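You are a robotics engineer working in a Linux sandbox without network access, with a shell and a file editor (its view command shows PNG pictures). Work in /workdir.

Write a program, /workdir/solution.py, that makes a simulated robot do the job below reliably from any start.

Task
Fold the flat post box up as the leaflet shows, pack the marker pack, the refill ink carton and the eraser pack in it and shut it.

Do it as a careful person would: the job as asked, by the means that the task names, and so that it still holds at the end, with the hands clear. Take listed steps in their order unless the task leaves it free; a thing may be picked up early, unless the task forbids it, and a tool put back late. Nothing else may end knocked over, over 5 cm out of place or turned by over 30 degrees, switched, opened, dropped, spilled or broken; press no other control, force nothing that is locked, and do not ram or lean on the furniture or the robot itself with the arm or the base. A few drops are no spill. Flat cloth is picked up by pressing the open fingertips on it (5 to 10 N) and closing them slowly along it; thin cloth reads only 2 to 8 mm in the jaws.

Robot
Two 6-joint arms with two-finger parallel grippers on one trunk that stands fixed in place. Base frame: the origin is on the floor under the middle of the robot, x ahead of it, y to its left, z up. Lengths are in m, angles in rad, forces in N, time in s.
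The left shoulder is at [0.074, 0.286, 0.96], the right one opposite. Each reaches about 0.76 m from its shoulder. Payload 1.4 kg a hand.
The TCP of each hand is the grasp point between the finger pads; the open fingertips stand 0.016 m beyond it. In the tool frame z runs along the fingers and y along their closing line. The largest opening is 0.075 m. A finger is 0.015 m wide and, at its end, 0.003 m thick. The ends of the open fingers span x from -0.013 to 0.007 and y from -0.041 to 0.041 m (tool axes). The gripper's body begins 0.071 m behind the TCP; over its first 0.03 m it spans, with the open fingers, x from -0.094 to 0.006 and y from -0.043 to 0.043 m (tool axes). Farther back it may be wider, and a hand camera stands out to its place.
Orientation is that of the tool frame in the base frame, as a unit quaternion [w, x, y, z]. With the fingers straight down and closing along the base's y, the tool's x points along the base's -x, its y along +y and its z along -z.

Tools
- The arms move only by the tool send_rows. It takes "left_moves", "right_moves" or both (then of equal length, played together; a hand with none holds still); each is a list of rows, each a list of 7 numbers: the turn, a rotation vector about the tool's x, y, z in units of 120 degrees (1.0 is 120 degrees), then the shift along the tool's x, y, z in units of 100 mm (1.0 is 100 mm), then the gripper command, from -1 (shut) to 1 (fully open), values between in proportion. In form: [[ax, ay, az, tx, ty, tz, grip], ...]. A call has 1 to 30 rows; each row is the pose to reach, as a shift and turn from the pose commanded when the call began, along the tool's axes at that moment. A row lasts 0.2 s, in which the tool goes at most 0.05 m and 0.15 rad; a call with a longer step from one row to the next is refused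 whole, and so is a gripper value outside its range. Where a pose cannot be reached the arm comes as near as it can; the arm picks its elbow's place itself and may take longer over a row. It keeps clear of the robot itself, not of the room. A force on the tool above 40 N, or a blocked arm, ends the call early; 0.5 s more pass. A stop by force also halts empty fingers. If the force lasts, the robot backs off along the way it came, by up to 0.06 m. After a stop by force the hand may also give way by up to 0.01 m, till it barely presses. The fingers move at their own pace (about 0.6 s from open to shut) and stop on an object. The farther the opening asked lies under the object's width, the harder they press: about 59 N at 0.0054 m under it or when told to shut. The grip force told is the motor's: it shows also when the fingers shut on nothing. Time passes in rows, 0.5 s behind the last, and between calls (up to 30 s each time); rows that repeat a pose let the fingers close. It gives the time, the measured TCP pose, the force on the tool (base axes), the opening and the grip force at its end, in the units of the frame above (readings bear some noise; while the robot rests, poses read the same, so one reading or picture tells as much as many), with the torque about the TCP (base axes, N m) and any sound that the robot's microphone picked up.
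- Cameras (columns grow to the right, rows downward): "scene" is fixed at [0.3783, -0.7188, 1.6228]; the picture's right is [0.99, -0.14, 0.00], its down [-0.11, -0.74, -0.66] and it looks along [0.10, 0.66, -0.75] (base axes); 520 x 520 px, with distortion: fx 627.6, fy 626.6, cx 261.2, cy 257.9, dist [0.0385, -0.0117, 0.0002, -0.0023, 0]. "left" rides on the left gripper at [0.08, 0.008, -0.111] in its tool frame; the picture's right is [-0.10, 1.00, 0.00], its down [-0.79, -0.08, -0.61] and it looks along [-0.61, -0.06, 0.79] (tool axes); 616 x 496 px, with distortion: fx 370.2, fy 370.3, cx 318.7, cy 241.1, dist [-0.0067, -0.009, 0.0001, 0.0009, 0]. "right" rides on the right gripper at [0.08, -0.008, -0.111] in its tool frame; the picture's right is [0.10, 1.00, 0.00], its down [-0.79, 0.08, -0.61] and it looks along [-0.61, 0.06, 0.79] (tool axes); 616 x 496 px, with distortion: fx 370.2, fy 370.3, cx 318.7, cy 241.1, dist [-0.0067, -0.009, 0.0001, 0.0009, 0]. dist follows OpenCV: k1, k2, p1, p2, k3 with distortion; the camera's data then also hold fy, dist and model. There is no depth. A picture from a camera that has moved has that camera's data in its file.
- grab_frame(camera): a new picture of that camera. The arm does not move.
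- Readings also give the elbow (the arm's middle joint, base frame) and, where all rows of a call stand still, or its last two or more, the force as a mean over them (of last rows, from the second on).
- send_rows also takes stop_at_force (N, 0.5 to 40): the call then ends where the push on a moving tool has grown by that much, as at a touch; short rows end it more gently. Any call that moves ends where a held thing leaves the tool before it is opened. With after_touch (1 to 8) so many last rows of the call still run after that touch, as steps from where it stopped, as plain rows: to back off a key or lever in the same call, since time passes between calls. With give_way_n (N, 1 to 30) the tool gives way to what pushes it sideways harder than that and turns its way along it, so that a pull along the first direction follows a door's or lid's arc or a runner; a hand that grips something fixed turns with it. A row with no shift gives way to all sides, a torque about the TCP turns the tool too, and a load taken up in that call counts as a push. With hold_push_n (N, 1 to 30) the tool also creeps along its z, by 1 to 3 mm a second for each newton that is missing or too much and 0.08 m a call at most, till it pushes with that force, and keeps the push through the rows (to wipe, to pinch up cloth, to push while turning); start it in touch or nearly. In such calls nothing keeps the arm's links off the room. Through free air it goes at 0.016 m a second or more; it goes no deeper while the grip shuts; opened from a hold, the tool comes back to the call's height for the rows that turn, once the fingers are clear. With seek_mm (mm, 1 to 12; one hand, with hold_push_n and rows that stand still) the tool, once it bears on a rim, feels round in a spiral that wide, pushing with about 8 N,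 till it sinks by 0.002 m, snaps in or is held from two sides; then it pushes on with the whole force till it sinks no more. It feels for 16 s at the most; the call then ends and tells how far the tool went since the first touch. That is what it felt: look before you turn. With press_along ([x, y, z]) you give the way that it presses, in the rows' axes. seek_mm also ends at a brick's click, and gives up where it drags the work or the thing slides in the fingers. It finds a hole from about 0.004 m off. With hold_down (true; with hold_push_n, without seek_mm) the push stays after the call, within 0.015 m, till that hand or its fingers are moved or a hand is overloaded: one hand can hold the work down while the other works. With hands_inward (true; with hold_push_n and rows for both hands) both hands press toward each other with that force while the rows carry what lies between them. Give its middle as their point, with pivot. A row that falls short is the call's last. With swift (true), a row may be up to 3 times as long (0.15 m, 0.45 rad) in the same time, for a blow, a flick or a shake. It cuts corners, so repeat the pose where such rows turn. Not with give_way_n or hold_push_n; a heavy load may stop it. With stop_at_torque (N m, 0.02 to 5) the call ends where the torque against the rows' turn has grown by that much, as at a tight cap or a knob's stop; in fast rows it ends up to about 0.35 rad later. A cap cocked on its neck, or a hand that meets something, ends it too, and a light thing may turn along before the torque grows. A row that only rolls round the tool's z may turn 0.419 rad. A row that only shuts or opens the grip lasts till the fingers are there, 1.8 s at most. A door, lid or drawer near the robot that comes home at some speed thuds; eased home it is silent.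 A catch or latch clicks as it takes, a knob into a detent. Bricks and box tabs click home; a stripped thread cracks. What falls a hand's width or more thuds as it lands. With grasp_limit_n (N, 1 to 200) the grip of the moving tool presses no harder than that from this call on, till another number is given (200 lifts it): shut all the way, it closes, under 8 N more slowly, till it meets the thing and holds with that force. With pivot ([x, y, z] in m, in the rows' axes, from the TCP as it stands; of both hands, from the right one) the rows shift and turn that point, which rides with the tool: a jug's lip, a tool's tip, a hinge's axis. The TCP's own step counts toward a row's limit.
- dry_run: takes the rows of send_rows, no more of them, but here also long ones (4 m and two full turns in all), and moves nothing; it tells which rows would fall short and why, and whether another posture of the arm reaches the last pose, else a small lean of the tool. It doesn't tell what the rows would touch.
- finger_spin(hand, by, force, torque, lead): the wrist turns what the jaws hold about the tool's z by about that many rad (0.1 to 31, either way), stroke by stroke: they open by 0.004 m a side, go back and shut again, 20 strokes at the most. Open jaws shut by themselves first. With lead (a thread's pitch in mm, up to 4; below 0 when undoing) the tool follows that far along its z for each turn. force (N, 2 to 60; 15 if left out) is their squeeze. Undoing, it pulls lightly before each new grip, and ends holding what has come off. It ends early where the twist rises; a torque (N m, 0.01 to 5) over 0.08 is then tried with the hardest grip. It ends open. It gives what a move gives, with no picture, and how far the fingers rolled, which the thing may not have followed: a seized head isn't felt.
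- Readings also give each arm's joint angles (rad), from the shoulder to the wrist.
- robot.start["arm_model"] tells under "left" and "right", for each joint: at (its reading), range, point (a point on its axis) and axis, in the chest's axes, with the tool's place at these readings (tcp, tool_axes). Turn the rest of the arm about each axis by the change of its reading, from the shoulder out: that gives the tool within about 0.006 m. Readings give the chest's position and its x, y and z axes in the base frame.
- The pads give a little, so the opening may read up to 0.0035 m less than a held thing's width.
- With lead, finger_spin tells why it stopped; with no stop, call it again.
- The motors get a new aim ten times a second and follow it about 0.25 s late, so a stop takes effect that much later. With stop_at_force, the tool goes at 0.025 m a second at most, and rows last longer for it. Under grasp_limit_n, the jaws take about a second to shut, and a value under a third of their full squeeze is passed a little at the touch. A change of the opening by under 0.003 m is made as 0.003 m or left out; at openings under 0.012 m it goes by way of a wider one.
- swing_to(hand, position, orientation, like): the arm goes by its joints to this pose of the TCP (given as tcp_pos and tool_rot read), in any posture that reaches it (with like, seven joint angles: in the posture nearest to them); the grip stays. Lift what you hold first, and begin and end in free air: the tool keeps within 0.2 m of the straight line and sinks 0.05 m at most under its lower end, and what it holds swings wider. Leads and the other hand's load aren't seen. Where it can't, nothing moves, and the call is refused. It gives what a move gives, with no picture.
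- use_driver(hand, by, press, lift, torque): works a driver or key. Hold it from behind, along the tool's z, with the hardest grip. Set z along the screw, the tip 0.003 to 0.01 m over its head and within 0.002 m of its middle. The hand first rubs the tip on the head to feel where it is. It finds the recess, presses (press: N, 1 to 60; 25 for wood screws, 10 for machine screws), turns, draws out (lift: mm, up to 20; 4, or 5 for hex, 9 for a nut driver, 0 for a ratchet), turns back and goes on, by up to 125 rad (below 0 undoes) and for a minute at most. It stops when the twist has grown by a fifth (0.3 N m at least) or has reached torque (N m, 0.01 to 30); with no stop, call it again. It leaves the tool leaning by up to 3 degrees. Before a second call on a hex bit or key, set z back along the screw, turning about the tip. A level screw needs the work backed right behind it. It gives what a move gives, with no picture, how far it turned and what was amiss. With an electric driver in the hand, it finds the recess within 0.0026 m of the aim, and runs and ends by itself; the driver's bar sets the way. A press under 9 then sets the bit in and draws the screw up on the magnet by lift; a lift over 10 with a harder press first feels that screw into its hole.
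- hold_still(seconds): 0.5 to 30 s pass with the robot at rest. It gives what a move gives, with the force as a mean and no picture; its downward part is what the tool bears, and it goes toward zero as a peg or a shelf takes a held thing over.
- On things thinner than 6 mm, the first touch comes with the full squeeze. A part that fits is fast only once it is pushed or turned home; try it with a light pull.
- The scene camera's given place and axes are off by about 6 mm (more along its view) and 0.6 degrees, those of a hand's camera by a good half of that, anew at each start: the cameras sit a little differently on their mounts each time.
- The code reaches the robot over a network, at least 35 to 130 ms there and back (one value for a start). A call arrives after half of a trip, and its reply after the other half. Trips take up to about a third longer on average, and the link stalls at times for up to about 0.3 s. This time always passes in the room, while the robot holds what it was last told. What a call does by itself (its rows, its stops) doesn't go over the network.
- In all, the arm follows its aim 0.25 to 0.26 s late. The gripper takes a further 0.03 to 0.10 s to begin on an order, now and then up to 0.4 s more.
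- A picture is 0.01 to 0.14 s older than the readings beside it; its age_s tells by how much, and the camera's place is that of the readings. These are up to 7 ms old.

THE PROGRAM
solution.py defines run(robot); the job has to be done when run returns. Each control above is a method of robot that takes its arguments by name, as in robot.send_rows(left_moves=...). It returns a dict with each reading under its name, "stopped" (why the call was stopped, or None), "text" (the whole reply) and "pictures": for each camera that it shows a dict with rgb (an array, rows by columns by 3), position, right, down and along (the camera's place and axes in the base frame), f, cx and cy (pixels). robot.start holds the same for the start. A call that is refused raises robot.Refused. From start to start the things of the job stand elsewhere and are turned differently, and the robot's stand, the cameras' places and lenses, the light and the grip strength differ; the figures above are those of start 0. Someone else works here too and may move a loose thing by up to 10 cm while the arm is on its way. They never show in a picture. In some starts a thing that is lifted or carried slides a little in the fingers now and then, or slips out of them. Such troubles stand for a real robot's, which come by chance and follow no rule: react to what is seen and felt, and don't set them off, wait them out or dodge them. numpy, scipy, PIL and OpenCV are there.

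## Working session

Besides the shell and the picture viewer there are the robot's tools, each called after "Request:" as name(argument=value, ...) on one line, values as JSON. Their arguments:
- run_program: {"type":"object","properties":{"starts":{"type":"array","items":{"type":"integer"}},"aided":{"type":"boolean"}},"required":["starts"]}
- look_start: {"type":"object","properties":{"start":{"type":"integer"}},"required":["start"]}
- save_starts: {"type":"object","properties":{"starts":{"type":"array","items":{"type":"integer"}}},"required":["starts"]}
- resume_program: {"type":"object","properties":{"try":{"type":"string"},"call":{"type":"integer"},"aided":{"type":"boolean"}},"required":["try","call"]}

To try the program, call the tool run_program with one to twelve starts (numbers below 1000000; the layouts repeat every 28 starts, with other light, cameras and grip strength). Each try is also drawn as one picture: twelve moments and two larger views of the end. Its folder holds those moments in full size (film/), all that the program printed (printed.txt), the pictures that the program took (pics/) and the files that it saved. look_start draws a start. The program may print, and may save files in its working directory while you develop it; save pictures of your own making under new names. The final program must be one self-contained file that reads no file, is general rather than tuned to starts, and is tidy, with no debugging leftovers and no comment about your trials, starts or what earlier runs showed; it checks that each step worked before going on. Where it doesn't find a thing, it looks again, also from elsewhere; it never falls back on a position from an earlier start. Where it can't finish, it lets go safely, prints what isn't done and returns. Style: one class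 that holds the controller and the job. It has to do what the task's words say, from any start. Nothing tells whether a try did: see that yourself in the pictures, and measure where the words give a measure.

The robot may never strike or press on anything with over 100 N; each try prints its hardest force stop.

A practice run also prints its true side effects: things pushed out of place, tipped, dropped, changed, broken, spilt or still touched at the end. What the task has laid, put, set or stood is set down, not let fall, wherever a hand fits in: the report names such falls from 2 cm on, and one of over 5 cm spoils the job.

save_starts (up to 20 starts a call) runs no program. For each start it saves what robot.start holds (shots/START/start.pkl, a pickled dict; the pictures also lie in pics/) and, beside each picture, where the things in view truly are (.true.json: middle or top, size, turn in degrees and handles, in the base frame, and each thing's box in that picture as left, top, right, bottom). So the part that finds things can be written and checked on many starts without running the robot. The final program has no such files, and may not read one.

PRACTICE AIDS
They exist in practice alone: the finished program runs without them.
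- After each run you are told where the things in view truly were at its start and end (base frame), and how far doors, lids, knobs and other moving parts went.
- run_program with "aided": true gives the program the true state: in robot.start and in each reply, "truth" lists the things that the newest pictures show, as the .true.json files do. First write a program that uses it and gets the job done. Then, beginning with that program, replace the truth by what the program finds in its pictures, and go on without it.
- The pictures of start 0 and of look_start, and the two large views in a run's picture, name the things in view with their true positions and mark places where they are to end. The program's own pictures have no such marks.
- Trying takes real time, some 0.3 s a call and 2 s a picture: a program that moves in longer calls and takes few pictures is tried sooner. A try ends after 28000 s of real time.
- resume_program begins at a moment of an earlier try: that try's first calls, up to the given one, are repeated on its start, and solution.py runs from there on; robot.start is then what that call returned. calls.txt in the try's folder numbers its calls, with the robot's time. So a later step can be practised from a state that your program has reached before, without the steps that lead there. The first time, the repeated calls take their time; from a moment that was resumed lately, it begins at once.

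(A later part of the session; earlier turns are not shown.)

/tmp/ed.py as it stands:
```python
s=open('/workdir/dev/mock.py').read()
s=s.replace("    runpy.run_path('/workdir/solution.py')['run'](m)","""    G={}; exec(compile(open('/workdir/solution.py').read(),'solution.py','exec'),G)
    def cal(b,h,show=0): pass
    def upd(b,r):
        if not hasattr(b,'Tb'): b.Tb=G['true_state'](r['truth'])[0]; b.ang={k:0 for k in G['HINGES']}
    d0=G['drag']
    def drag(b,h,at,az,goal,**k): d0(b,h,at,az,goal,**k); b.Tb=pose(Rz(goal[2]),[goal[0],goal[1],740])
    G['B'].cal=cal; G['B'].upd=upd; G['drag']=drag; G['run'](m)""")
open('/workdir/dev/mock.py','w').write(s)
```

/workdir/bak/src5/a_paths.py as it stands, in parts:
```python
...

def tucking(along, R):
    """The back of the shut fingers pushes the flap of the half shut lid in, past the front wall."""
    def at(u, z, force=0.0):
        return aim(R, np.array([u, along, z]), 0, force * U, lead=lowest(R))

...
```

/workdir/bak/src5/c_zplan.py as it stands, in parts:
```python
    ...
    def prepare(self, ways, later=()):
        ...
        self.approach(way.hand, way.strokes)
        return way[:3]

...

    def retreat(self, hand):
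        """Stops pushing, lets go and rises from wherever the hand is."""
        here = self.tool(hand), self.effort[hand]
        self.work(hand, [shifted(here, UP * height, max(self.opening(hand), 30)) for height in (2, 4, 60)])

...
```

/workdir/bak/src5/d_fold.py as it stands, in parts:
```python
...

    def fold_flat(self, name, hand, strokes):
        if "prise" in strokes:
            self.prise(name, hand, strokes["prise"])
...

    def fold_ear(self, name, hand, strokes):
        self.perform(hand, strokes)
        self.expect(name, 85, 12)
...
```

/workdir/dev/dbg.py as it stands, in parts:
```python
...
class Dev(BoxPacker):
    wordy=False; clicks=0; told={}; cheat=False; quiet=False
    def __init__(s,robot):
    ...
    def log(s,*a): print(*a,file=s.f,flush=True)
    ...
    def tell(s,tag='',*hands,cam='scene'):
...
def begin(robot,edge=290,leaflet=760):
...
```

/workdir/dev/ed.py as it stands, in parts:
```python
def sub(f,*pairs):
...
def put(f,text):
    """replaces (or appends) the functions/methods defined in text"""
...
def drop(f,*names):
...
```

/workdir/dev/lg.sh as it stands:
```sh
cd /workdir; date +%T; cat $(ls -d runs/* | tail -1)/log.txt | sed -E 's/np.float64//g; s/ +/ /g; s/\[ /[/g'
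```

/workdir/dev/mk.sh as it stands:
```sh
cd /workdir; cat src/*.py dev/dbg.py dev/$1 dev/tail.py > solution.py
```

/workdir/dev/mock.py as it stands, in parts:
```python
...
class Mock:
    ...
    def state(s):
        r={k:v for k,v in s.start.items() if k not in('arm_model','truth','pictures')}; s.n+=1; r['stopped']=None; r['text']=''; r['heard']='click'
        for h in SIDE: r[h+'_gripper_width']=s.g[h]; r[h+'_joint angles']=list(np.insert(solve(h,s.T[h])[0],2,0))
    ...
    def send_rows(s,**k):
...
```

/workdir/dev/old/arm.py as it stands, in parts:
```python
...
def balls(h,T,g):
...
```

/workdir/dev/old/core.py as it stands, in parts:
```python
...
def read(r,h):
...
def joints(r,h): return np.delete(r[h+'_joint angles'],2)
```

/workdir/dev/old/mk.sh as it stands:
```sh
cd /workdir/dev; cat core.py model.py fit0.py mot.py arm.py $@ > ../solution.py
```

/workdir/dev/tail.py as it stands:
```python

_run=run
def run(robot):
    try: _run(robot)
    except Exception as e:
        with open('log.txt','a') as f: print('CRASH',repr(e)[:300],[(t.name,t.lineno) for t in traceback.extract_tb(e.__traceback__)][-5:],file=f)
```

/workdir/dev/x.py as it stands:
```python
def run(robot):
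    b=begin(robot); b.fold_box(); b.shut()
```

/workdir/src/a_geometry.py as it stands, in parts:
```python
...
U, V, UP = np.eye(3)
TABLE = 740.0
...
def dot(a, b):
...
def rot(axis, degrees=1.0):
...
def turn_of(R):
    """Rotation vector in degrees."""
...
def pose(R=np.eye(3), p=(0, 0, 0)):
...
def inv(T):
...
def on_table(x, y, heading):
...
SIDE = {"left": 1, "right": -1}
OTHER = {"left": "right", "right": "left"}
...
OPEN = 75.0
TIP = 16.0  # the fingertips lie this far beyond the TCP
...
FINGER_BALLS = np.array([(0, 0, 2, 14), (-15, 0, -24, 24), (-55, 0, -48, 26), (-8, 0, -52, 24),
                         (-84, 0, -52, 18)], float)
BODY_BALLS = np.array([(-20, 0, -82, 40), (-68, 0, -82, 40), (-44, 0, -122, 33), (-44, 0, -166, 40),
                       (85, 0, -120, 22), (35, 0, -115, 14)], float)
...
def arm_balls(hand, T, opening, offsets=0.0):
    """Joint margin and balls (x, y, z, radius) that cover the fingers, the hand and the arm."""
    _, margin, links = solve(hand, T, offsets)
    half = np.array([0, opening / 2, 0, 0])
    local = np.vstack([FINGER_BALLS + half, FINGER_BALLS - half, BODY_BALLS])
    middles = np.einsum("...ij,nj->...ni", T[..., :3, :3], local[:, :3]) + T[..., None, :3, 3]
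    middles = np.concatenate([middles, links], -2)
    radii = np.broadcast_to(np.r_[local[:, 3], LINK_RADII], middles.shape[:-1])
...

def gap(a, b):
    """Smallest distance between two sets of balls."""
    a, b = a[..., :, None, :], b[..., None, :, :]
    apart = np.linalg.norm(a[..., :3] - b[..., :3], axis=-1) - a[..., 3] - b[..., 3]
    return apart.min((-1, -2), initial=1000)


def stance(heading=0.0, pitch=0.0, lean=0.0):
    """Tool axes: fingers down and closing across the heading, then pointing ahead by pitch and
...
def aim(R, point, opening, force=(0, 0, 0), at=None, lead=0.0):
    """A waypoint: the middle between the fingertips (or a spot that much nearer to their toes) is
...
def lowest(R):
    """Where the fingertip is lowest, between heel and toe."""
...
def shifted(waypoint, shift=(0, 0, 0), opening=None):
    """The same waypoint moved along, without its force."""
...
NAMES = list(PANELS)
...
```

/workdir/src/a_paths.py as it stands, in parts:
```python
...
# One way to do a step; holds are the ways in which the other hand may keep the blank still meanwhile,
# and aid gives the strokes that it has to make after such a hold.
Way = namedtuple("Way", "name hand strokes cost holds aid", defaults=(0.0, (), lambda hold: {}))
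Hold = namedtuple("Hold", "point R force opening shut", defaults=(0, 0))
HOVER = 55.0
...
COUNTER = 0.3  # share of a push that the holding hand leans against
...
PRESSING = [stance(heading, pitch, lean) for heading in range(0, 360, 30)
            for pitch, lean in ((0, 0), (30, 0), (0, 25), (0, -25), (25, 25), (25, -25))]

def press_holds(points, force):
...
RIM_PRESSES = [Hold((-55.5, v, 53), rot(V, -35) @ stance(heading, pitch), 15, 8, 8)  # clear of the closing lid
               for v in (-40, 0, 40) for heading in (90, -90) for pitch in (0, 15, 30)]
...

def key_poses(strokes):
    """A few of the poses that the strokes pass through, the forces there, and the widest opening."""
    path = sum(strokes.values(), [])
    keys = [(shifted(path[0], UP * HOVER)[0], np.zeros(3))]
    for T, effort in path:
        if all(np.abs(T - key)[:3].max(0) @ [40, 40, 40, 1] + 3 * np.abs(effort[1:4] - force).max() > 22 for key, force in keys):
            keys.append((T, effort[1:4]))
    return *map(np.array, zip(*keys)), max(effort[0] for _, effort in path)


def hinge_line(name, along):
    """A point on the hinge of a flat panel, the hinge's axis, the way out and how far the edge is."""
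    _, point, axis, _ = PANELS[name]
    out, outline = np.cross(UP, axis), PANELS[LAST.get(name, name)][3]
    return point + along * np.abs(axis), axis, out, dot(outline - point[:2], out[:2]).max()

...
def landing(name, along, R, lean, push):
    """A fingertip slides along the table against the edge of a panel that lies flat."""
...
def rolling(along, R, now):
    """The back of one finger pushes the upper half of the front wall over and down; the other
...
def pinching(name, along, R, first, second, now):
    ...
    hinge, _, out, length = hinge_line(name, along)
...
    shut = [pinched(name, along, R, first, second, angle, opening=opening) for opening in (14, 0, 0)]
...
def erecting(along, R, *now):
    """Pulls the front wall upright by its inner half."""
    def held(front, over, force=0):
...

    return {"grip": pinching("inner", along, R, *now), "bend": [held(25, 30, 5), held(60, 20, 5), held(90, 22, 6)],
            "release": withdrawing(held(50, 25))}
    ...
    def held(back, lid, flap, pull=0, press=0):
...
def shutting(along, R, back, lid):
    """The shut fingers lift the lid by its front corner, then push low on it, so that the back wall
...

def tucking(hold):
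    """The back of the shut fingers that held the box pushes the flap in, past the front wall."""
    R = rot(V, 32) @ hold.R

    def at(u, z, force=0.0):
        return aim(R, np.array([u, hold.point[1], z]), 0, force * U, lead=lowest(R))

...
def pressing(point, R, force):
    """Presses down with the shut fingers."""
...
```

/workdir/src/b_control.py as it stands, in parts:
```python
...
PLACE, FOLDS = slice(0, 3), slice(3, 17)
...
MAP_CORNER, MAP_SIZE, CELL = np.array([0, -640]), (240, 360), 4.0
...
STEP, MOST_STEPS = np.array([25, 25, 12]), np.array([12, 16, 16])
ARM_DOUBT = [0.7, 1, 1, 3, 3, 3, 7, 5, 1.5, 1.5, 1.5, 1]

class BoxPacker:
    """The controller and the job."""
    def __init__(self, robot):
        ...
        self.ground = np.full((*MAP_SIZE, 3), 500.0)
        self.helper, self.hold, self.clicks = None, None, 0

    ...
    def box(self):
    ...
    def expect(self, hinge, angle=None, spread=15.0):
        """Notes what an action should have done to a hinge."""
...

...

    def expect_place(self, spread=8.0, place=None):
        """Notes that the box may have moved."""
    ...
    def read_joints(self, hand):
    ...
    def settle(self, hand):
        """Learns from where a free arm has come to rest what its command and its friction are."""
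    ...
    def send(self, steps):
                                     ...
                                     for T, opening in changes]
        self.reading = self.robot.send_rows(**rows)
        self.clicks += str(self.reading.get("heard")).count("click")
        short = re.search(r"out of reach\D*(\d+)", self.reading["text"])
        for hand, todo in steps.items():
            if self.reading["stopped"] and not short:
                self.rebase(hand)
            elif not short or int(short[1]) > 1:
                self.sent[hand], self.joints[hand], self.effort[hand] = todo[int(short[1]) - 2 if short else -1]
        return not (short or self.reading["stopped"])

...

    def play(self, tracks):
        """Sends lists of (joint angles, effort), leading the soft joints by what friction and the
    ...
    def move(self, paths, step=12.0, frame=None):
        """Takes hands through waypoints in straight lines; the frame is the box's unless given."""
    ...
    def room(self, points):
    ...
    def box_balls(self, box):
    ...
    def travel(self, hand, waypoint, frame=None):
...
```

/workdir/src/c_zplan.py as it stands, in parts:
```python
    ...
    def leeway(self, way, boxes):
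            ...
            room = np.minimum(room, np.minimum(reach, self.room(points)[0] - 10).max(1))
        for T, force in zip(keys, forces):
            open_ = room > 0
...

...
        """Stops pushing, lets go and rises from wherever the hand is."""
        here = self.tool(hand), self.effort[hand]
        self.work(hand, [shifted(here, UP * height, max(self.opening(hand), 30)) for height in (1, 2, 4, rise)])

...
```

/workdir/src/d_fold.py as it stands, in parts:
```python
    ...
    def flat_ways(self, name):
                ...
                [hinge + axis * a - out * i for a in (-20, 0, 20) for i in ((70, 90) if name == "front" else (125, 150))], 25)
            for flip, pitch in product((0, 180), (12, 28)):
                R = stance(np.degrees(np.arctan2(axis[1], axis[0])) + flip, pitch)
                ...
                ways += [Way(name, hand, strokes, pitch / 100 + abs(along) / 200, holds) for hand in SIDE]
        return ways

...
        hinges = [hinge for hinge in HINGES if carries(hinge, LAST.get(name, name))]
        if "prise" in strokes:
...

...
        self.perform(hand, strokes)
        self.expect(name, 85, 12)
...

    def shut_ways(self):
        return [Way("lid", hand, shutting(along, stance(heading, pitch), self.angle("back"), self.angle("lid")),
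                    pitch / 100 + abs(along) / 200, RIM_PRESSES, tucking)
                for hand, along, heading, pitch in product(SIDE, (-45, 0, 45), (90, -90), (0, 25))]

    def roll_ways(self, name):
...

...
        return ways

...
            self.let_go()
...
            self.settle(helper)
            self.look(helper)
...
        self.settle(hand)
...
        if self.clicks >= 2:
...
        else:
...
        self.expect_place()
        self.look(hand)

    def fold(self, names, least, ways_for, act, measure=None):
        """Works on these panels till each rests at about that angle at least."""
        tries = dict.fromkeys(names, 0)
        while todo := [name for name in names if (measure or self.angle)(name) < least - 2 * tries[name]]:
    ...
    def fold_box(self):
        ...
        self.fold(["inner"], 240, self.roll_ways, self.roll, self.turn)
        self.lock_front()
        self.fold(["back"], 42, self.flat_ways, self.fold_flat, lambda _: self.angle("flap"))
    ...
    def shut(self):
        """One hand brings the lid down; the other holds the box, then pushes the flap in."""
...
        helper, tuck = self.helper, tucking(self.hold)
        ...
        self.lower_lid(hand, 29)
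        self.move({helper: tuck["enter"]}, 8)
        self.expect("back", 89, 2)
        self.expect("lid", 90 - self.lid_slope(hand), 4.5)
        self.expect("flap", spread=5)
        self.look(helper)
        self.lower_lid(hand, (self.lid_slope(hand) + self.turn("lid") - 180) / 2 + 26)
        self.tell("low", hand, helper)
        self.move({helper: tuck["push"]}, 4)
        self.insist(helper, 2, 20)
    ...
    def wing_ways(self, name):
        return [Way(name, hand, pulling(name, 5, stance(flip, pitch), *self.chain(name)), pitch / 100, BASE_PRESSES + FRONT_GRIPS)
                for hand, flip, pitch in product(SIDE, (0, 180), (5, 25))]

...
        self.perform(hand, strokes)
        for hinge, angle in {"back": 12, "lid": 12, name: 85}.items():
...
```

```bash
cd /workdir && cat > /tmp/e.py <<'E'
exec(open('/workdir/dev/ed.py').read())
sub('src/b_control.py',"self.helper, self.hold, self.clicks, self.squeeze = None, None, 0, {}","self.helper, self.hold, self.clicks = None, None, 0",
'''send_rows(**rows, **self.squeeze)
        self.squeeze = {}''','send_rows(**rows)',
'''    def play(self''','''    def limit_grip(self, hand, force=200):
        row = [0] * 6 + [2 * self.effort[hand][0] / OPEN - 1]
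        self.reading = self.robot.send_rows(**{hand + "_moves": [row]}, grasp_limit_n=force)

    def play(self''')
sub('dev/dbg.py',"wordy=False; squeeze={};","wordy=False;")
sub('src/a_paths.py',"angle = np.clip(now, *np.array([42, 125]) - (first + second) * (\"wing\" not in name))",
'''slope = now + (first + second) * ("wing" not in name)
    angle = now - slope + np.interp(slope, (0, 70, 125), (42, 70, 125))''')
drop('src/d_fold.py','press','lock_front')
put('src/d_fold.py','''
    def roll_ways(self, name):
        now, ways = (self.angle("front"), self.angle("top") + self.angle("inner")), []
        for hand, side, heading, pitch in product(SIDE, (-1, 1), (90, -90), (5, 30)):
            def aid(hold, side=side):
                return pressing(np.array([-57.5, -55 * side, 52]), hold.R, 20)

            holds = press_holds(list(product((8, 28), (0, -30 * side))), 20) + [self.hold] * bool(self.hold)
            ways.append(Way(name, hand, rolling(20 * side, stance(heading, pitch), now), pitch / 200, holds, aid))
        return ways

    def roll(self, way):
        """One hand doubles the front wall over the ears and keeps it so; the other presses its tabs home."""
        hand, helper, press = way.hand, self.helper, way.aid(self.hold)
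        self.limit_grip(hand, 16)
        self.clicks = 0
        if self.work(hand, way.strokes["enter"], 8) and self.work(hand, way.strokes["roll"], 8):
            self.tell("roll", hand, cam=hand)
            self.let_go()
            # The jaws have the wall in their middle, and so tell where it is.
            self.expect_place(4, self.state[PLACE] + self.box[:3, 0] * (self.fingertips(hand)[0] + 58))
            self.expect_folds(4, front=89, top=78, inner=102, **{f"{which} {part}": 89 for which in SIDE for part in ("side", "front ear")})
            self.move({helper: press["release"][-1:]})
            self.settle(helper)
            self.look(helper)
            self.move({helper: press["press"]}, 6)
            self.tell("press", helper, hand, cam=hand)
            self.move({helper: press["release"]})
        self.retreat(hand, 75)
        self.settle(hand)
        self.limit_grip(hand)
        if self.clicks >= 2:
            self.expect_folds(1, front=89.5, top=84, inner=95)
        else:
            self.expect_folds(12, front=50, top=45, inner=55)
        self.expect_place()
        self.look(hand)

    def fold(self, names, least, ways_for, act, measure=None):
        """Works on these panels till each rests at about that angle at least."""
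        tries = dict.fromkeys(names, 0)
        while todo := [name for name in names if (measure or self.angle)(name) < least - 2 * tries[name]]:
            if max(tries[name] for name in todo) >= 6:
                raise RuntimeError("could not fold the " + " and the ".join(todo))
            options = [ways_for(name) for name in todo]
            way = self.prepare(sum(options, []), options)
            tries[way.name] += 1
            self.log(self.n, "==", way.name)
            act(way)
''')
sub('src/d_fold.py','''def fold_flat(self, name, hand, strokes):
''','''def fold_flat(self, way):
        name, hand, strokes = way[:3]
''','''def fold_ear(self, name, hand, strokes):
''','''def fold_ear(self, way):
        name, hand, strokes = way[:3]
''','''def fold_wing(self, name, hand, strokes):
''','''def fold_wing(self, way):
        name, hand, strokes = way[:3]
''','_, hand, strokes = self.prepare(self.shut_ways())','_, hand, strokes = self.prepare(self.shut_ways())[:3]')
sub('src/c_zplan.py','return way[:3]','return way','def retreat(self, hand):','def retreat(self, hand, rise=60):','(2, 4, 60)])','(1, 2, 4, rise)])')
sub('src/b_control.py','''    def expect_place(''','''    def expect_folds(self, spread, **angles):
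        for hinge, angle in angles.items():
            self.expect(hinge, angle, spread)

    def expect_place(''')
sub('src/a_paths.py',''' * 3,
            "release": [aim(R, wall + z * UP, 30, lead=lowest(R)) for z in (0, 0, 75)]}''',' * 3}')
sub('dev/mock.py',"r['text']=''","r['text']=''; r['heard']='click'")
E
python /tmp/e.py; sh dev/mk.sh x.py; python dev/mock.py 065 242 | cut -c1-150 | tail -16
```

```text
resumed 065_start0 242
CRASH RuntimeError('found no place where the arms reach the inner') [('run', 1498), ('fold_box', 1320), ('fold', 1311), ('prepare', 1093), ('relocate'
 mock ok 243 calls 2.8 s
```

```bash
cd /workdir && cat dev/lib.py | cut -c1-200 | head -8; cat > dev/feas.py <<'E'
"""feas.py step [edge leaflet]: at which places a step can be done (rows x, columns heading; count over y)"""
exec(open('/workdir/dev/lib.py').read())
def bench(edge=200,leaflet=680):
    b=BoxPacker.__new__(BoxPacker); b.state=np.zeros(47); b.doubt=np.eye(47); b.hold=b.helper=None
    G=np.dstack(np.meshgrid(*[np.arange(n) for n in MAP_SIZE],indexing='ij'))*CELL+MAP_CORNER; tall=np.maximum(leaflet-G[...,0],0)
    b.ground=np.dstack([G[...,0]-edge,tall,tall]); return b
def setup(b,step):
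    A={}; b.state[FOLDS]=0
    order=[('side',{'left side':85,'right side':85},lambda:b.flat_ways('left side')),('ear',{n:85 for n in NAMES if 'ear' in n},lambda:b.ear_ways('left front ear')),
     ('front',dict(front=44,top=25,inner=4),lambda:b.flat_ways('front')),('roll',dict(front=90,top=84,inner=95),lambda:b.roll_ways('inner')),
     ('back',dict(back=6,lid=8,flap=57),lambda:b.flat_ways('back')),('wing',{'left wing':88,'right wing':88},lambda:b.wing_ways('left wing')),('shut',{},lambda:b.shut_ways())]
    for k,a,f in order:
        if k==step: return f()
        b.expect_folds(1,**a)
if __name__=='__main__' and sys.argv[0].endswith('feas.py'):
    b=bench(*map(float,sys.argv[2:]))
    for step in sys.argv[1].split(','):
        W=setup(b,step); print(step,'     -180        -90         0           90')
        for x in range(280,541,50):
            print(x,'    ',' '.join(str(sum(b.best_way(W,(x,y,h),16)[0] is not None for y in (0,75,150,225) if b.footing(on_table(x,y,h)[None])[0]>15) or '.') for h in range(-180,180,15)))
E
cat > /tmp/t.py <<'E'
exec(open('/workdir/dev/feas.py').read())
b=bench(); W=setup(b,'roll')
for place in [(400,0,0),(400,50,90),(400,0,180)]:
  box=on_table(*place); out=[]
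  for way in W:
    keys,forces,op=key_poses(way.strokes); ease,balls=b.ease(way.hand,box@keys,forces@box[:3,:3].T,op)
    if ease.min()<8: continue
    best=(-99,)
    for hold in way.holds[:72]:
        T,e=way.aid(hold)['press'][-1]; ea,hb=b.ease(OTHER[way.hand],box@T,e[1:4],0)
        if ea>8:
            last=b.ease(way.hand,box@keys[-1],forces[-1]*0,10)[1][0]
            best=max(best,(gap(hb,balls.reshape(-1,4)).min().round(),*gap(hb,last).round()))
    out.append((way.hand[0],way.cost*200,*map(int,best)))
  print(place,out)
E
python /tmp/t.py
```

```text
"""offline helpers: loads src/*.py and dbg.py"""
import glob,pickle,sys,os,json,time
for _f in sorted(glob.glob('/workdir/src/*.py')): pass
exec(''.join(open(f).read() for f in sorted(glob.glob('/workdir/src/*.py'))))
exec(open('/workdir/dev/dbg.py').read())
class Still:
    def __init__(s,n): s.start=pickle.load(open(f'/workdir/shots/{n%28}/start.pkl','rb'))
def overlay(b,p,scale=1):
(400, 0, 0) [('l', 5.0, -52, -20, 2), ('l', 30.0, -58, -21, -44), ('l', 5.0, -27, -28, -4), ('l', 30.0, 15, 13, 48), ('r', 5.0, -27, -28, -4), ('r', 30.0, 15, 13, 48), ('r', 5.0, -52, -20, 2), ('r', 30.0, -58, -21, -44)]
(400, 50, 90) [('l', 30.0, -53, -14, -38), ('r', 5.0, -21, -14, 26), ('r', 30.0, -29, -18, -2), ('r', 5.0, -37, -31, -31), ('r', 30.0, 0, 11, 21)]
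(400, 0, 180) []
```

```bash
cd /workdir && cat > /tmp/e.py <<'E'
exec(open('/workdir/dev/ed.py').read())
sub('src/a_paths.py','''# and aid gives the strokes that it has to make after such a hold.
Way = namedtuple("Way", "name hand strokes cost holds aid", defaults=(0.0, (), lambda hold: {}))''',
'''# and sequels those in which it may finish the step while the first hand stays where its strokes end.
Way = namedtuple("Way", "name hand strokes cost holds sequels", defaults=(0.0, (), ()))''',
'''def tucking(hold):
    """The back of the shut fingers that held the box pushes the flap in, past the front wall."""
    R = rot(V, 32) @ hold.R

''','''def tucking(along, R):
    """The back of the shut fingers pushes the flap in, past the front wall."""
''','np.array([u, hold.point[1], z])','np.array([u, along, z])')
put('src/a_paths.py','''
def pressing(along, R):
    """The shut fingers press on the top of the doubled front wall."""
    def at(height, force=0):
        return aim(R, np.array([-57.5, along, 52 + height]), 0, -force * UP, lead=lowest(R))

    return {"press": [at(12), at(0, 4), at(0, 12), at(0, 12)], "seat": [at(0, 19), at(0, 19)], "release": [at(3), at(50)]}
''')
put('src/c_zplan.py','''
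    def rate(self, way, box):
        """The room that a way has, the balls of the arm along it, and its hardest level push."""
        keys, forces, opening = key_poses(way.strokes)
        forces = forces @ box[:3, :3].T
        ease, balls = self.ease(way.hand, box @ keys, forces, opening)
        return ease.min(), balls, forces[np.hypot(*forces.T[:2]).argmax()] * [1, 1, 0]

    def sequel(self, way, box):
        """The best of a way's sequels, and the room that it has."""
        T, effort = sum(way.strokes.values(), [])[-1]
        first = self.ease(way.hand, box @ T, box[:3, :3] @ effort[1:4], effort[0])[1]
        rooms = []
        for sequel in way.sequels:
            ease, balls, _ = self.rate(sequel, box)
            rooms.append(min(ease, 40, *gap(balls, first[:, None]).min(1) + ARMS_APART))
        best = np.argmax([room - sequel.cost * (room > 20) for room, sequel in zip(rooms, way.sequels)])
        return way.sequels[best], rooms[best]

    def best_way(self, ways, place, spare=8):
        """The cheapest of the ways that can be done at that place, and a hold for the other hand.
        A hand that holds the blank already keeps its hold."""
        box, rated = on_table(*place), []
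        for way in ways:
            if not self.hold or (way.hand != self.helper and self.hold.point in [hold.point for hold in way.holds]):
                ease, balls, push = self.rate(way, box)
                if ease > spare:
                    rated.append((way.cost - min(ease, 50) / 50, len(rated), way, balls.reshape(-1, 4), COUNTER * push))
        standing = self.box_balls(box)
        standing = standing[standing[:, 2] > TABLE + 10]
        for _, _, way, balls, push in sorted(rated):
            if not way.holds:
                return way, None
            holds = [self.hold] if self.hold else way.holds
            poses = box @ np.array([[pose(hold.R, hold.point + z * UP - TIP * hold.R[:, 2]) for z in (0, 70)] for hold in holds])
            ease, helper = self.ease(OTHER[way.hand], poses, np.array([(-UP * hold.force - push, 0 * UP) for hold in holds]), 0)
            leeway = np.min([ease.min(1), self.room(poses[:, 0, :3, 3])[0] - 10,
                             gap(helper[0, :, 0], standing) + [17 + 2 * hold.point[2] for hold in holds]], 0)
            for i in np.flatnonzero(leeway > spare):
                leeway[i] = min(leeway[i], *gap(helper[:, i, 0], balls) + ARMS_APART)
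            i = np.argmax(np.minimum(leeway, 45) - 40 * poses[:, 0, 2, 2] * (leeway > spare))
            if leeway[i] > spare and (not way.sequels or self.sequel(way, box)[1] > spare):
                return way, holds[i]
        return None, None
''')
sub('src/b_control.py','ARM_DOUBT =','ARMS_APART = np.array([10, -10])  # added to the gap between the arms as they are and as they are commanded\nARM_DOUBT =',
'''        self.reading = self.robot.send_rows(**rows)
''','''        try:
            self.reading = self.robot.send_rows(**rows)
        except self.robot.Refused as refusal:
            self.log("REFUSED", str(refusal)[:150])
            for hand in steps:
                self.joints[hand] = self.read_joints(hand)
            return False
''')
put('src/d_fold.py','''
    def shut_ways(self):
        tucks = {hand: [Way("flap", OTHER[hand], tucking(along, rot(V, -3) @ stance(heading, pitch)), pitch / 5 + abs(along) / 8)
                        for along, heading, pitch in product((-40, 0, 40), (90, -90), (0, 15, 30))] for hand in SIDE}
        return [Way("lid", hand, shutting(along, stance(heading, pitch), self.angle("back"), self.angle("lid")),
                    pitch / 100 + abs(along) / 200, RIM_PRESSES, tucks[hand])
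                for hand, along, heading, pitch in product(SIDE, (-45, 0, 45), (90, -90), (0, 25))]

    def roll_ways(self, name):
        now, ways = (self.angle("front"), self.angle("top") + self.angle("inner")), []
        holds = press_holds(list(product((8, 28), (-30, 0, 30))), 20) + [self.hold] * bool(self.hold)
        for hand, side in product(SIDE, (-1, 1)):
            presses = [Way("top", OTHER[hand], pressing(-60 * side, stance(heading, pitch, lean)), (abs(pitch) + abs(lean)) / 5)
                       for heading, pitch, lean in product(range(0, 360, 45), (0, 30), (-30, 0, 30))
                       if stance(heading, pitch, lean)[1, 2] * side > -0.1]
            ways += [Way(name, hand, rolling(22 * side, stance(heading, pitch), now), pitch / 200, holds, presses)
                     for heading, pitch in product((90, -90), (5, 30))]
        return ways
''')
sub('src/d_fold.py','hand, helper, press = way.hand, self.helper, way.aid(self.hold)','hand, helper = way.hand, self.helper',
'''            self.move({helper: press["release"][-1:]})
            self.settle(helper)
            self.look(helper)
''','''            press = self.sequel(way, self.box)[0].strokes
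            self.approach(helper, press, 35)
''','''self.move({helper: press["release"]})''','''self.move({helper: press["seat"] + press["release"]}, 9)''',
'''        _, hand, strokes = self.prepare(self.shut_ways())[:3]
        helper, tuck = self.helper, tucking(self.hold)
''','''        way = self.prepare(self.shut_ways())
        hand, helper, strokes = way.hand, self.helper, way.strokes
''','''        self.move({helper: tuck["enter"]}, 8)
        self.expect("back", 89, 2)
        self.expect("lid", 90 - self.lid_slope(hand), 4.5)
        self.expect("flap", spread=5)
''','''        self.expect("back", 89, 2)
        self.expect("lid", 90 - self.lid_slope(hand), 4.5)
        self.expect("flap", spread=5)
        tuck = self.sequel(way, self.box)[0].strokes
        self.travel(helper, tuck["enter"][0])
        self.move({helper: tuck["enter"]}, 8)
''')
E
python /tmp/e.py; time python dev/feas.py front,roll,shut
```

```text
front      -180        -90         0           90
280      . . . . . . . . . . . . . . . . . . . . . . . .
330      . . . . . . . . . . . . . . . . . . . . . . . .
380      . . . . . . . . 1 . . . . . . . . . . . . . . .
430      . . . . . . . 1 1 1 . . . . . . . . . . . . . .
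480      . . . . . . . . . . . . . . . . . . . . . . . .
530      . . . . . . . . . . . . . . . . . . . . . . . .
roll      -180        -90         0           90
280      . . . . . . . . . . . . . . . . . . . . . . . .
330      . . . . . . . . . . . . . . . . . . . . . 1 1 .
380      . . . 1 1 . . . . . . . . . . . . . . . 2 2 . .
430      . . . 1 . . . . . . . . . . . . . . . . . 1 . .
480      . . . . . . . . . . . . . . . . . . . . . . . .
530      . . . . . . . . . . . . . . . . . . . . . . . .
shut      -180        -90         0           90
280      . . . . . . . . . . . . . . . . . . . . . . . .
330      . . . . . 4 4 4 4 4 . . . . . 1 3 3 3 4 1 . . .
380      . . . . 4 4 4 4 4 . . . . . . . 2 3 4 4 4 . . .
430      . . . 2 3 4 4 4 4 . . . . . . . 1 3 3 4 4 . . .
480      . . . 3 3 3 3 3 . . . . . . . . . 2 3 3 3 2 . .
530      . . . . 3 3 3 . . . . . . . . . . . 2 2 2 . . .
real	3m44.551s
user	3m36.269s
sys	0m8.278s
```

```bash
cd /workdir && cat > /tmp/t.py <<'E'
exec(open('/workdir/dev/feas.py').read())
b=bench(); setup(b,'front')
P=np.array(list(product(range(280,541,50),(0,75,150,225),range(-180,180,15))),float); B=on_table(*P.T); ok=b.footing(B)>15
def show(tag,W):
    L=np.max([b.leeway(w,B) for w in W],0); g=((L>16)&ok).reshape(-1,24).sum(0); print('%-22s'%tag,' '.join('%2s'%(v or '.') for v in g))
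print('%-22s'%'footing',' '.join('%2s'%(v or '.') for v in ok.reshape(-1,24).sum(0)))
H=press_holds([(8,0),(28,0)],25)
def ways(f,pitches): return [Way('x',h,f(a,stance(90+fl,p)),0,H) for h in SIDE for a in (-20,20) for fl in (0,180) for p in pitches]
show('prise 12,28',ways(lambda a,R:{'p':landing('front',a,R,11,12)},(12,28)))
for ps in ((12,28),(-15,0,15,30,45)):
  show('erect flat %d'%len(ps),ways(lambda a,R:erecting(a,R,0,0,0),ps))
  show('erect up',ways(lambda a,R:erecting(a,R,5,32,6),ps))
  show(' grip flat',ways(lambda a,R:{'g':erecting(a,R,0,0,0)['grip']},ps))
  show(' bend end',ways(lambda a,R:{'g':erecting(a,R,0,0,0)['bend'][2:]},ps))
  show('roll',ways(lambda a,R:rolling(a,R,(44,29)),ps))
E
time python /tmp/t.py
```

```text
footing                20 16 16 16 16 20 20 16 12 12  8  8 12  8  8 12 12 16 20 20 16 16 16 16
prise 12,28             7  7 12 15 15 17 17 14 11  8  4  4  4  4  4 12 12 16 20 19 15 12  7  4
erect flat 2            .  .  .  3 11 17 16 14  6  2  .  .  .  .  .  3  5  8  9 10 10  6  .  .
erect up                .  .  3  8 15 17 16 14  7  6  2  .  .  .  1  6  7 12 11 12 10  7  2  .
 grip flat              .  .  .  3 11 17 17 14  7  2  .  .  .  .  .  4 10 16 20 20 15  7  .  .
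 bend end              18 15 15 15 15 17 17 14 11 11  8  8 12  8  8 11 11 14 16 16 14 14 14 14
roll                    7  7 11 14 15 17 17 14 11 11  4  4  4  4  4 11 11 14 16 16 13 10  6  4
erect flat 5            .  .  2  9 15 17 17 14  8  2  .  .  .  .  .  3  6 10 12 14 15 12  4  .
erect up                1  3  7 14 15 17 17 14 11  6  4  .  .  .  3  5  8 14 16 16 15 15  7  2
 grip flat              .  .  2  9 15 17 17 14  8  3  .  .  .  .  .  6 10 16 20 20 16 12  4  .
 bend end              19 15 15 15 15 17 17 15 12 12  8  8 12  8  8 11 11 14 16 16 14 15 15 15
roll                   10 10 15 15 15 17 17 14 11 11  8  4  4  4  8 11 11 14 18 19 16 15 12  6
real	0m4.757s
user	0m4.857s
sys	0m0.076s
```

```bash
cd /workdir && grep -h -i "refus" runs/*/log.txt | cut -c1-300 | sort | uniq | head -4; cat > dev/y2.py <<'E'
def run(robot):
    b=begin(robot); rng=np.random.default_rng(1); out=[]
    for h,y in(('left',230),('right',-130)): b.travel(h,aim(stance(),np.array([400,y,860.]),0),np.eye(4))
    while len(out)<150:
        c=np.array([rng.uniform(350,480),rng.uniform(0,120),800]); d=rot(UP,rng.uniform(-50,50))@V; P={}; op={h:rng.choice([0,0,44]) for h in SIDE}; dz=rng.uniform(-40,40)
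        for h,s in SIDE.items():
            R=stance(rng.uniform(0,360),rng.uniform(-10,35),rng.uniform(-35,35)); P[h]=np.array([aim(R,c+s*d*f+s*dz*UP,0)[0] for f in np.linspace(150,5,30)])
        A=[arm_balls(h,P[h],op[h]) for h in SIDE]; g=gap(A[0][1],A[1][1])
        if min(a[0].min() for a in A)<.15 or g[0]<60: continue
        rows={h+'_moves':[np.r_[turn_of(T)/120,T[:3,3]/100,op[h]/37.5-1].tolist() for T in inv(b.sent[h])@P[h]] for h in SIDE}
        try: t=robot.dry_run(**rows)['text']
        except robot.Refused as e: t='REF '+str(e)
        out.append((P,op,g,t))
    pickle.dump(out,open('gaps.pkl','wb'))
E
sh dev/mk.sh y2.py
```

```text
(no output)
```

Request:
run_program(starts=[0], aided=true)

```text
start 0: the program ran to its end; ended at 24 s after 154 calls; force stops 0; side effects: none; picture: runs/066_start0/film.png
truly, at the start (base frame, m): flat post box middle [0.441, 0.028, 0.741], turned -80.0 degrees; marker pack middle [0.481, -0.239, 0.758], turned 106.0 degrees; flat post box inside top [0.442, 0.029, 0.743], turned -80.0 degrees; refill ink carton middle [0.568, -0.238, 0.76], turned 99.0 degrees; eraser pack middle [0.639, -0.19, 0.757], turned 111.0 degrees; flat post box inner wall middle [0.303, 0.005, 0.741], turned to -0.0 degrees (shut 90.0, open 0.0); flat post box wall top middle [0.329, 0.009, 0.741], turned to -0.0 degrees (shut 90.0, open 0.0); flat post box front wall middle [0.356, 0.014, 0.741], turned to -0.0 degrees (shut 90.0, open 0.0); flat post box left front ear middle [0.335, 0.128, 0.741], turned to -0.0 degrees (shut 90.0, open 0.0); flat post box right front ear middle [0.374, -0.1, 0.741], turned to -0.0 degrees (shut 90.0, open 0.0); flat post box left side middle [0.421, 0.142, 0.741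], turned to 0.0 degrees (shut 90.0, open 0.0); flat post box right side middle [0.46, -0.086, 0.741], turned to 0.0 degrees (shut 90.0, open 0.0); flat post box back wall middle [0.525, 0.043, 0.741], turned to -0.0 degrees (shut 90.0, open 0.0); flat post box left back ear middle [0.505, 0.156, 0.741], turned to 0.0 degrees (shut 90.0, open 0.0); flat post box right back ear middle [0.544, -0.071, 0.741], turned to 0.0 degrees (shut 90.0, open 0.0); flat post box lid middle [0.605, 0.056, 0.741], turned to -0.0 degrees (shut 90.0, open 0.0)
truly, at the end (base frame, m): flat post box middle [0.441, 0.028, 0.741], turned -80.0 degrees; marker pack middle [0.481, -0.239, 0.758], turned 106.0 degrees; flat post box inside top [0.442, 0.029, 0.743], turned -80.0 degrees; refill ink carton middle [0.568, -0.238, 0.76], turned 99.0 degrees; eraser pack middle [0.639, -0.19, 0.757], turned 111.0 degrees; flat post box right front ear middle [0.374, -0.1, 0.741], turned to -0.0 degrees (shut 90.0, open 0.0); flat post box right side middle [0.46, -0.086, 0.741], turned to 0.0 degrees (shut 90.0, open 0.0); flat post box left side middle [0.421, 0.142, 0.741], turned to 0.0 degrees (shut 90.0, open 0.0); flat post box left front ear middle [0.335, 0.128, 0.741], turned to -0.0 degrees (shut 90.0, open 0.0); flat post box left back ear middle [0.505, 0.156, 0.741], turned to 0.0 degrees (shut 90.0, open 0.0); flat post box front wall middle [0.356, 0.014, 0.741], turned to -0.0 degrees (shut 90.0, open 0.0); flat post box wall top middle [0.329, 0.009, 0.741], turned to -0.0 degrees (shut 90.0, open 0.0); flat post box right back ear middle [0.544, -0.071, 0.741], turned to 0.0 degrees (shut 90.0, open 0.0); flat post box inner wall middle [0.303, 0.005, 0.741], turned to -0.0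 degrees (shut 90.0, open 0.0); goods work board middle [0.564, -0.219, 0.744], turned 104.0 degrees; flat post box left lid wing middle [0.59, 0.16, 0.741], turned to 0.0 degrees (shut 90.0, open 0.0)
truly, parts that move: flat post box inner wall turns from 90 (shut) to 0 (open) degrees: -0 at the start, -0 to -0 on the way, -0 at the end; flat post box wall top turns from 90 (shut) to 0 (open) degrees: -0 at the start, -0 to -0 on the way, -0 at the end; flat post box front wall turns from 90 (shut) to 0 (open) degrees: -0 at the start, -0 to -0 on the way, -0 at the end; flat post box left front ear turns from 90 (shut) to 0 (open) degrees: -0 at the start, -0 to -0 on the way, -0 at the end; flat post box right front ear turns from 90 (shut) to 0 (open) degrees: -0 at the start, -0 to -0 on the way, -0 at the end; flat post box left side turns from 90 (shut) to 0 (open) degrees: 0 at the start, 0 to 0 on the way, 0 at the end; flat post box right side turns from 90 (shut) to 0 (open) degrees: 0 at the start, 0 to 0 on the way, 0 at the end; flat post box back wall turns from 90 (shut) to 0 (open) degrees: -0 at the start, -0 to -0 on the way, -0 at the end
```

```bash
cd /workdir && sh dev/lg.sh | tail -3; python -c "
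import pickle,glob,re,collections
O=pickle.load(open(sorted(glob.glob('runs/*/gaps.pkl'))[-1],'rb'))
for k,n in collections.Counter(re.sub(r'[\d.]+','#',o[3])[:260] for o in O).most_common(5): print(n,k)
print(O[0][3][:400])"
```

```text
20:13:24
2 look l 0.86 [4.5 -0.1 0.2] 
101 every row is in reach
29 left hand would fall short: row # (row #: the arm would meet the other arm; short by # m and # rad; another posture of the arm reaches the last pose)
8 right hand would fall short: row # (row #: the arm would meet the other arm; short by # m and # rad; another posture of the arm reaches the last pose)
3 left hand would fall short: row # (row #: the arm would meet the other arm; short by # m and # rad; no clear posture reaches the last pose from here; it does with the tool turned by [-#, #, -#] rad about the base axes)
2 left hand would fall short: row # (row #: the arm would meet the other arm; short by # m and # rad; no clear posture reaches the last pose from here; it does with the tool turned by [-#, -#, -#] rad about the base axes)
left hand would fall short: row 26 (row 26: the arm would meet the other arm; short by 0.003 m and 0.0 rad; another posture of the arm reaches the last pose)
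```

```bash
cd /workdir && python -c "
import pickle,glob,re,numpy as np
O=pickle.load(open(sorted(glob.glob('runs/*/gaps.pkl'))[-1],'rb')); G=[];N=[]
for P,op,g,t in O:
    m=re.search(r'\(row (\d+): the arm would meet the other',t)
    if m: G.append(round(g[int(m[1])-1]))
    else: N.append(round(g.min()))
print(sorted(G)); print(np.percentile(N,[0,10,50,90,100]))"; grep -h -iE "other arm|meet" runs/*/log.txt | cut -c1-200 | head -3
```

```text
[-69, -43, -43, -43, -43, -41, -37, -36, -28, -27, -27, -20, -18, -16, -13, -13, -12, -12, -8, -8, -8, -7, -7, -6, -6, -5, -5, -4, 0, 0, 1, 1, 1, 2, 3, 4, 5, 5, 5, 7, 7, 7, 7, 8]
[-82.  -68.5 -47.  -15.5  21. ]
  ## {'left hand out of reach, approached as far as the arm can': 'row 19 (row 19: the arm would meet the other arm; short by 0.003 m and 0.035 rad)'}
  ## {'left hand out of reach, approached as far as the arm can': 'row 1 (row 1: the arm would meet the other arm; short by 0.007 m and 0.017 rad)'}
  ## {'left hand out of reach, approached as far as the arm can': 'row 1 (row 1: the arm would meet the other arm; short by 0.02 m and 0.035 rad)'}
```

```bash
cd /workdir && cat > /tmp/e.py <<'E'
exec(open('/workdir/dev/ed.py').read())
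sub('src/b_control.py','ARMS_APART = np.array([10, -10])  # added to the gap between the arms as they are and as they are commanded','ARMS_APART = np.array([-2, 8])  # least gap between the arms as they are and as they are commanded')
sub('src/a_geometry.py','''    half = np.array([0, opening / 2, 0, 0])
    local = np.vstack([FINGER_BALLS + half, FINGER_BALLS - half, BODY_BALLS])
    middles = np.einsum("...ij,nj->...ni", T[..., :3, :3], local[:, :3]) + T[..., None, :3, 3]
''','''    local = np.vstack([FINGER_BALLS, FINGER_BALLS, BODY_BALLS])
    jaw = np.repeat([0.5, -0.5, 0], [len(FINGER_BALLS), len(FINGER_BALLS), len(BODY_BALLS)])
    middles = local[:, :3] @ np.swapaxes(T[..., :3, :3], -1, -2) + T[..., None, :3, 3]
    middles = middles + np.multiply.outer(opening, jaw)[..., None] * T[..., None, :3, 1]
''')
put('src/a_paths.py','''
def key_poses(strokes):
    """A few of the poses that the strokes pass through, with the forces and the openings there."""
    path = sum(strokes.values(), [])
    keys = [shifted(path[0], UP * HOVER)]
    for T, effort in path:
        if all(np.abs(T - key)[:3].max(0) @ [40, 40, 40, 1] + 3 * np.abs(effort - other)[1:4].max() > 22 for key, other in keys):
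            keys.append((T, effort))
    poses, efforts = map(np.array, zip(*keys))
    return poses, efforts[:, 1:4], efforts[:, 0]


def way_of(name, hand, strokes, cost=0.0, holds=(), sequels=()):
    return Way(name, hand, strokes, key_poses(strokes), cost, holds, sequels)
''')
sub('src/a_paths.py','"name hand strokes cost holds sequels", defaults=(0.0, (), ()))','"name hand strokes keys cost holds sequels")','held(60, 20, 5), held(90, 22, 6)','held(60, 15, 5), held(88, 6, 6)',
'((0, 0), (30, 0), (0, 25), (0, -25), (25, 25), (25, -25))','((0, 0), (30, 0), (0, 30), (0, -30), (25, 30), (25, -30))')
import re
for f in('src/c_zplan.py','src/d_fold.py'):
    s=open('/workdir/'+f).read(); s=re.sub(r'\bWay\(','way_of(',s).replace('key_poses(way.strokes)','way.keys'); open('/workdir/'+f,'w').write(s)
sub('src/c_zplan.py','def sequel(self, way, box):','def sequel(self, way, box, spare=8):','min(1) + ARMS_APART))','min(1) - ARMS_APART + 0.7 * spare))',
'balls.reshape(-1, 4), COUNTER','balls.reshape(2, -1, 4), COUNTER','balls) + ARMS_APART)','balls) - ARMS_APART + 0.7 * spare)','self.sequel(way, box)[1]','self.sequel(way, box, spare)[1]',
'''            for i in np.flatnonzero(leeway > spare):
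                leeway[i] = min(leeway[i], *gap(helper[:, i, 0], balls) - ARMS_APART + 0.7 * spare)
''','''            fit = leeway > spare
            apart = (gap(helper[:, fit, 0], balls[:, None]).T - ARMS_APART).min(1)
            leeway[fit] = np.minimum(leeway[fit], apart + 0.7 * spare)
''')
put('src/a_geometry.py','''
def gap(a, b):
    """Smallest distance between two sets of balls."""
    p, q = a[..., :3], b[..., :3]
    squares = dot(p, p)[..., :, None] + dot(q, q)[..., None, :] - 2 * p @ np.swapaxes(q, -1, -2)
    return (np.sqrt(np.abs(squares)) - a[..., :, None, 3] - b[..., None, :, 3]).min((-1, -2), initial=1000)
''')
sub('src/d_fold.py','product((0, 180), (12, 28))','product((0, 180), (8, 24, 40))','product((90, -90), (5, 30))]\n        return ways','product((90, -90), (0, 20, 40))]\n        return ways')
sub('dev/feas.py','range(280,541,50)','range(300,541,70)','(0,75,150,225)','(0,100,200)')
E
python /tmp/e.py; time python dev/feas.py side,front,roll,back,wing
```

```text
side      -180        -90         0           90
300      3 3 . . . . 3 . . . . 3 3 3 . . . . . . . . . 3
370      3 3 3 3 3 2 2 3 3 3 3 3 3 3 3 3 3 3 3 3 3 2 2 3
440      3 3 3 3 2 . . . 3 . . . . . . . 3 3 3 3 2 2 2 2
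510      . . . . . . . . . . . . . . . . . . 2 . . . . .
front      -180        -90         0           90
300      . . . . . . 3 . . . . . . . . . . . 2 . . . . .
370      . . . 2 3 3 3 3 3 . . . . . . 1 2 2 3 3 3 3 . .
440      . . . 1 3 3 3 3 3 . . . . . . . 2 2 2 3 3 2 . .
510      . . . . 2 3 3 . . . . . . . . . . . 2 2 2 . . .
roll      -180        -90         0           90
300      3 3 . . . . . . . . . . . . . . . . . . . . . 3
370      2 3 3 3 2 2 2 . . . 1 2 3 3 3 1 . . 3 3 3 3 3 2
440      . . 2 2 2 1 . . . . . . . . . . . . 2 3 3 3 2 .
510      . . . 1 . . . . . . . . . . . . . . . . 1 1 . .
back      -180        -90         0           90
300      . . . . . . 3 . . . . . . . . . . . 3 . . . . .
370      . . . . . 3 3 3 3 2 . . . . . . 2 3 3 3 1 . . .
440      . . . . 3 3 3 3 3 . . . . . . . 1 3 3 3 3 . . .
510      . . . 2 2 3 3 . . . . . . . . . . . 2 2 2 2 . .
wing      -180        -90         0           90
300      . . . . . . . . . . . 2 2 3 . . . . . . . . . .
370      . . . . 3 . . . . . . . 2 2 2 2 2 . . . . . . .
440      . 2 3 3 . . . . . . . . . . . . 1 . . . . . . .
510      . 2 3 3 . . . . . . . . . . . . . . . . 2 . . .
real	1m17.744s
user	1m16.682s
sys	0m0.687s
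```

```bash
cd /workdir && sed -i 's/product(SIDE, (0, 180), (5, 25))\]/product(SIDE, (0, 180), (5, 22, 38))]/' src/d_fold.py && sh dev/mk.sh x.py; python dev/mock.py 065 242 | cut -c1-150 | tail -4
```

```text
resumed 065_start0 242
CRASH ValueError('operands could not be broadcast together with shapes (3,16,1) (5316,1,3) ') [('prepare', 1099), ('relocate', 1168), ('leeway', 1036)
 mock ok 243 calls 2.8 s
```

Request:
resume_program(try="065_start0", call=242, aided=true)

```text
start 0: the program ran to its end; ended at 481 s after 1 calls; force stops 0; side effects: none; picture: runs/067_start0/film.png
truly, at the start (base frame, m): flat post box middle [0.441, 0.028, 0.741], turned -80.0 degrees; marker pack middle [0.481, -0.239, 0.758], turned 106.0 degrees; flat post box inside top [0.442, 0.029, 0.743], turned -80.0 degrees; refill ink carton middle [0.568, -0.238, 0.76], turned 99.0 degrees; eraser pack middle [0.639, -0.19, 0.757], turned 111.0 degrees; flat post box inner wall middle [0.303, 0.005, 0.741], turned to -0.0 degrees (shut 90.0, open 0.0); flat post box wall top middle [0.329, 0.009, 0.741], turned to -0.0 degrees (shut 90.0, open 0.0); flat post box front wall middle [0.356, 0.014, 0.741], turned to -0.0 degrees (shut 90.0, open 0.0); flat post box left front ear middle [0.335, 0.128, 0.741], turned to -0.0 degrees (shut 90.0, open 0.0); flat post box right front ear middle [0.374, -0.1, 0.741], turned to -0.0 degrees (shut 90.0, open 0.0); flat post box left side middle [0.421, 0.142, 0.741], turned to 0.0 degrees (shut 90.0, open 0.0); flat post box right side middle [0.46, -0.086, 0.741], turned to 0.0 degrees (shut 90.0, open 0.0); flat post box back wall middle [0.525, 0.043, 0.741], turned to -0.0 degrees (shut 90.0, open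 0.0); flat post box left back ear middle [0.505, 0.156, 0.741], turned to 0.0 degrees (shut 90.0, open 0.0); flat post box right back ear middle [0.544, -0.071, 0.741], turned to 0.0 degrees (shut 90.0, open 0.0); flat post box lid middle [0.605, 0.056, 0.741], turned to -0.0 degrees (shut 90.0, open 0.0)
truly, at the end (base frame, m): flat post box middle [0.43, 0.196, 0.742], turned -155.0 degrees; marker pack middle [0.481, -0.239, 0.758], turned 106.0 degrees; flat post box inside top [0.431, 0.195, 0.743], turned -155.0 degrees; refill ink carton middle [0.568, -0.238, 0.76], turned 99.0 degrees; eraser pack middle [0.639, -0.19, 0.757], turned 111.0 degrees; flat post box right back ear middle [0.395, 0.109, 0.769], turned to 78.8 degrees (shut 90.0, open 0.0); flat post box right side middle [0.344, 0.155, 0.765], turned to 80.8 degrees (shut 90.0, open 0.0); flat post box inner wall middle [0.385, 0.292, 0.803], turned to 3.9 degrees (shut 90.0, open 0.0); flat post box back wall middle [0.467, 0.119, 0.742], turned to -0.0 degrees (shut 90.0, open 0.0); flat post box wall top middle [0.388, 0.284, 0.778], turned to 24.6 degrees (shut 90.0, open 0.0); flat post box right front ear middle [0.344, 0.222, 0.77], turned to 86.1 degrees (shut 90.0, open 0.0); flat post box left back ear middle [0.518, 0.17, 0.768], turned to 83.4 degrees (shut 90.0, open 0.0); flat post box front wall middle [0.396, 0.268, 0.758], turned to 43.6 degrees (shut 90.0, open 0.0); flat post box lid middle [0.502, 0.046, 0.742], turned to 0.0 degrees (shut 90.0, open 0.0); flat post box right lid wing middle [0.408, -0.001, 0.742], turned to 0.4 degrees (shut 90.0, open 0.0); flat post box left front ear middle [0.463, 0.278, 0.769], turned to 86.0 degrees (shut 90.0, open 0.0)
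truly, parts that move: flat post box inner wall turns from 90 (shut) to 0 (open) degrees: -0 at the start, -0 to 6.8 on the way, 3.9 at the end; flat post box wall top turns from 90 (shut) to 0 (open) degrees: -0 at the start, -0 to 31.6 on the way, 24.6 at the end; flat post box front wall turns from 90 (shut) to 0 (open) degrees: -0 at the start, -0 to 90.6 on the way, 43.6 at the end; flat post box left front ear turns from 90 (shut) to 0 (open) degrees: -0 at the start, -0 to 91.4 on the way, 86 at the end; flat post box right front ear turns from 90 (shut) to 0 (open) degrees: -0 at the start, -0 to 91.1 on the way, 86.1 at the end; flat post box left side turns from 90 (shut) to 0 (open) degrees: 0 at the start, 0 to 90 on the way, 83.8 at the end; flat post box right side turns from 90 (shut) to 0 (open) degrees: 0 at the start, 0 to 85 on the way, 80.8 at the end; flat post box back wall turns from 90 (shut) to 0 (open) degrees: -0 at the start, -0.7 to 0.9 on the way, -0 at the end
```

```bash
cd /workdir && sh dev/lg.sh | grep -vE " (release|swing|stand|pull) " | cut -c1-150
```

```text
20:20:48
resumed 065_start0 242
CRASH ValueError('operands could not be broadcast together with shapes (3,16,1) (5316,1,3) ') [('prepare', 1099), ('relocate', 1168), ('leeway', 1036)
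```

```bash
cd /workdir && cat > /tmp/e.py <<'E'
exec(open('/workdir/dev/ed.py').read())
sub('src/c_zplan.py','''        keys, forces, opening = way.keys
        room = 720 - np.linalg.norm((boxes @ keys[0][:, 3])''','''        room = 720 - np.linalg.norm((boxes @ way.keys[0][0, :, 3])''','for T, force in zip(keys, forces):','for T, force, opening in zip(*way.keys):',
'[17 + 2 * hold.point[2] for','[0.7 * spare + 2 * hold.point[2] for')
E
python /tmp/e.py; sh dev/mk.sh x.py; python dev/mock.py 065 242 | cut -c1-150 | tail -14
```

```text
resumed 065_start0 242
carry to [428.4 120.7 -16.3] left 3 
way inner left [ 0.  -0.6 -0.8] [8.  0.  2.8] [ 0.1  0.6 -0.8]
255 == inner
CRASH AttributeError("'Dev' object has no attribute 'lock_front'") [('run', 1529), ('run', 1525), ('fold_box', 1346)]
 mock ok 266 calls 60.0 s
```

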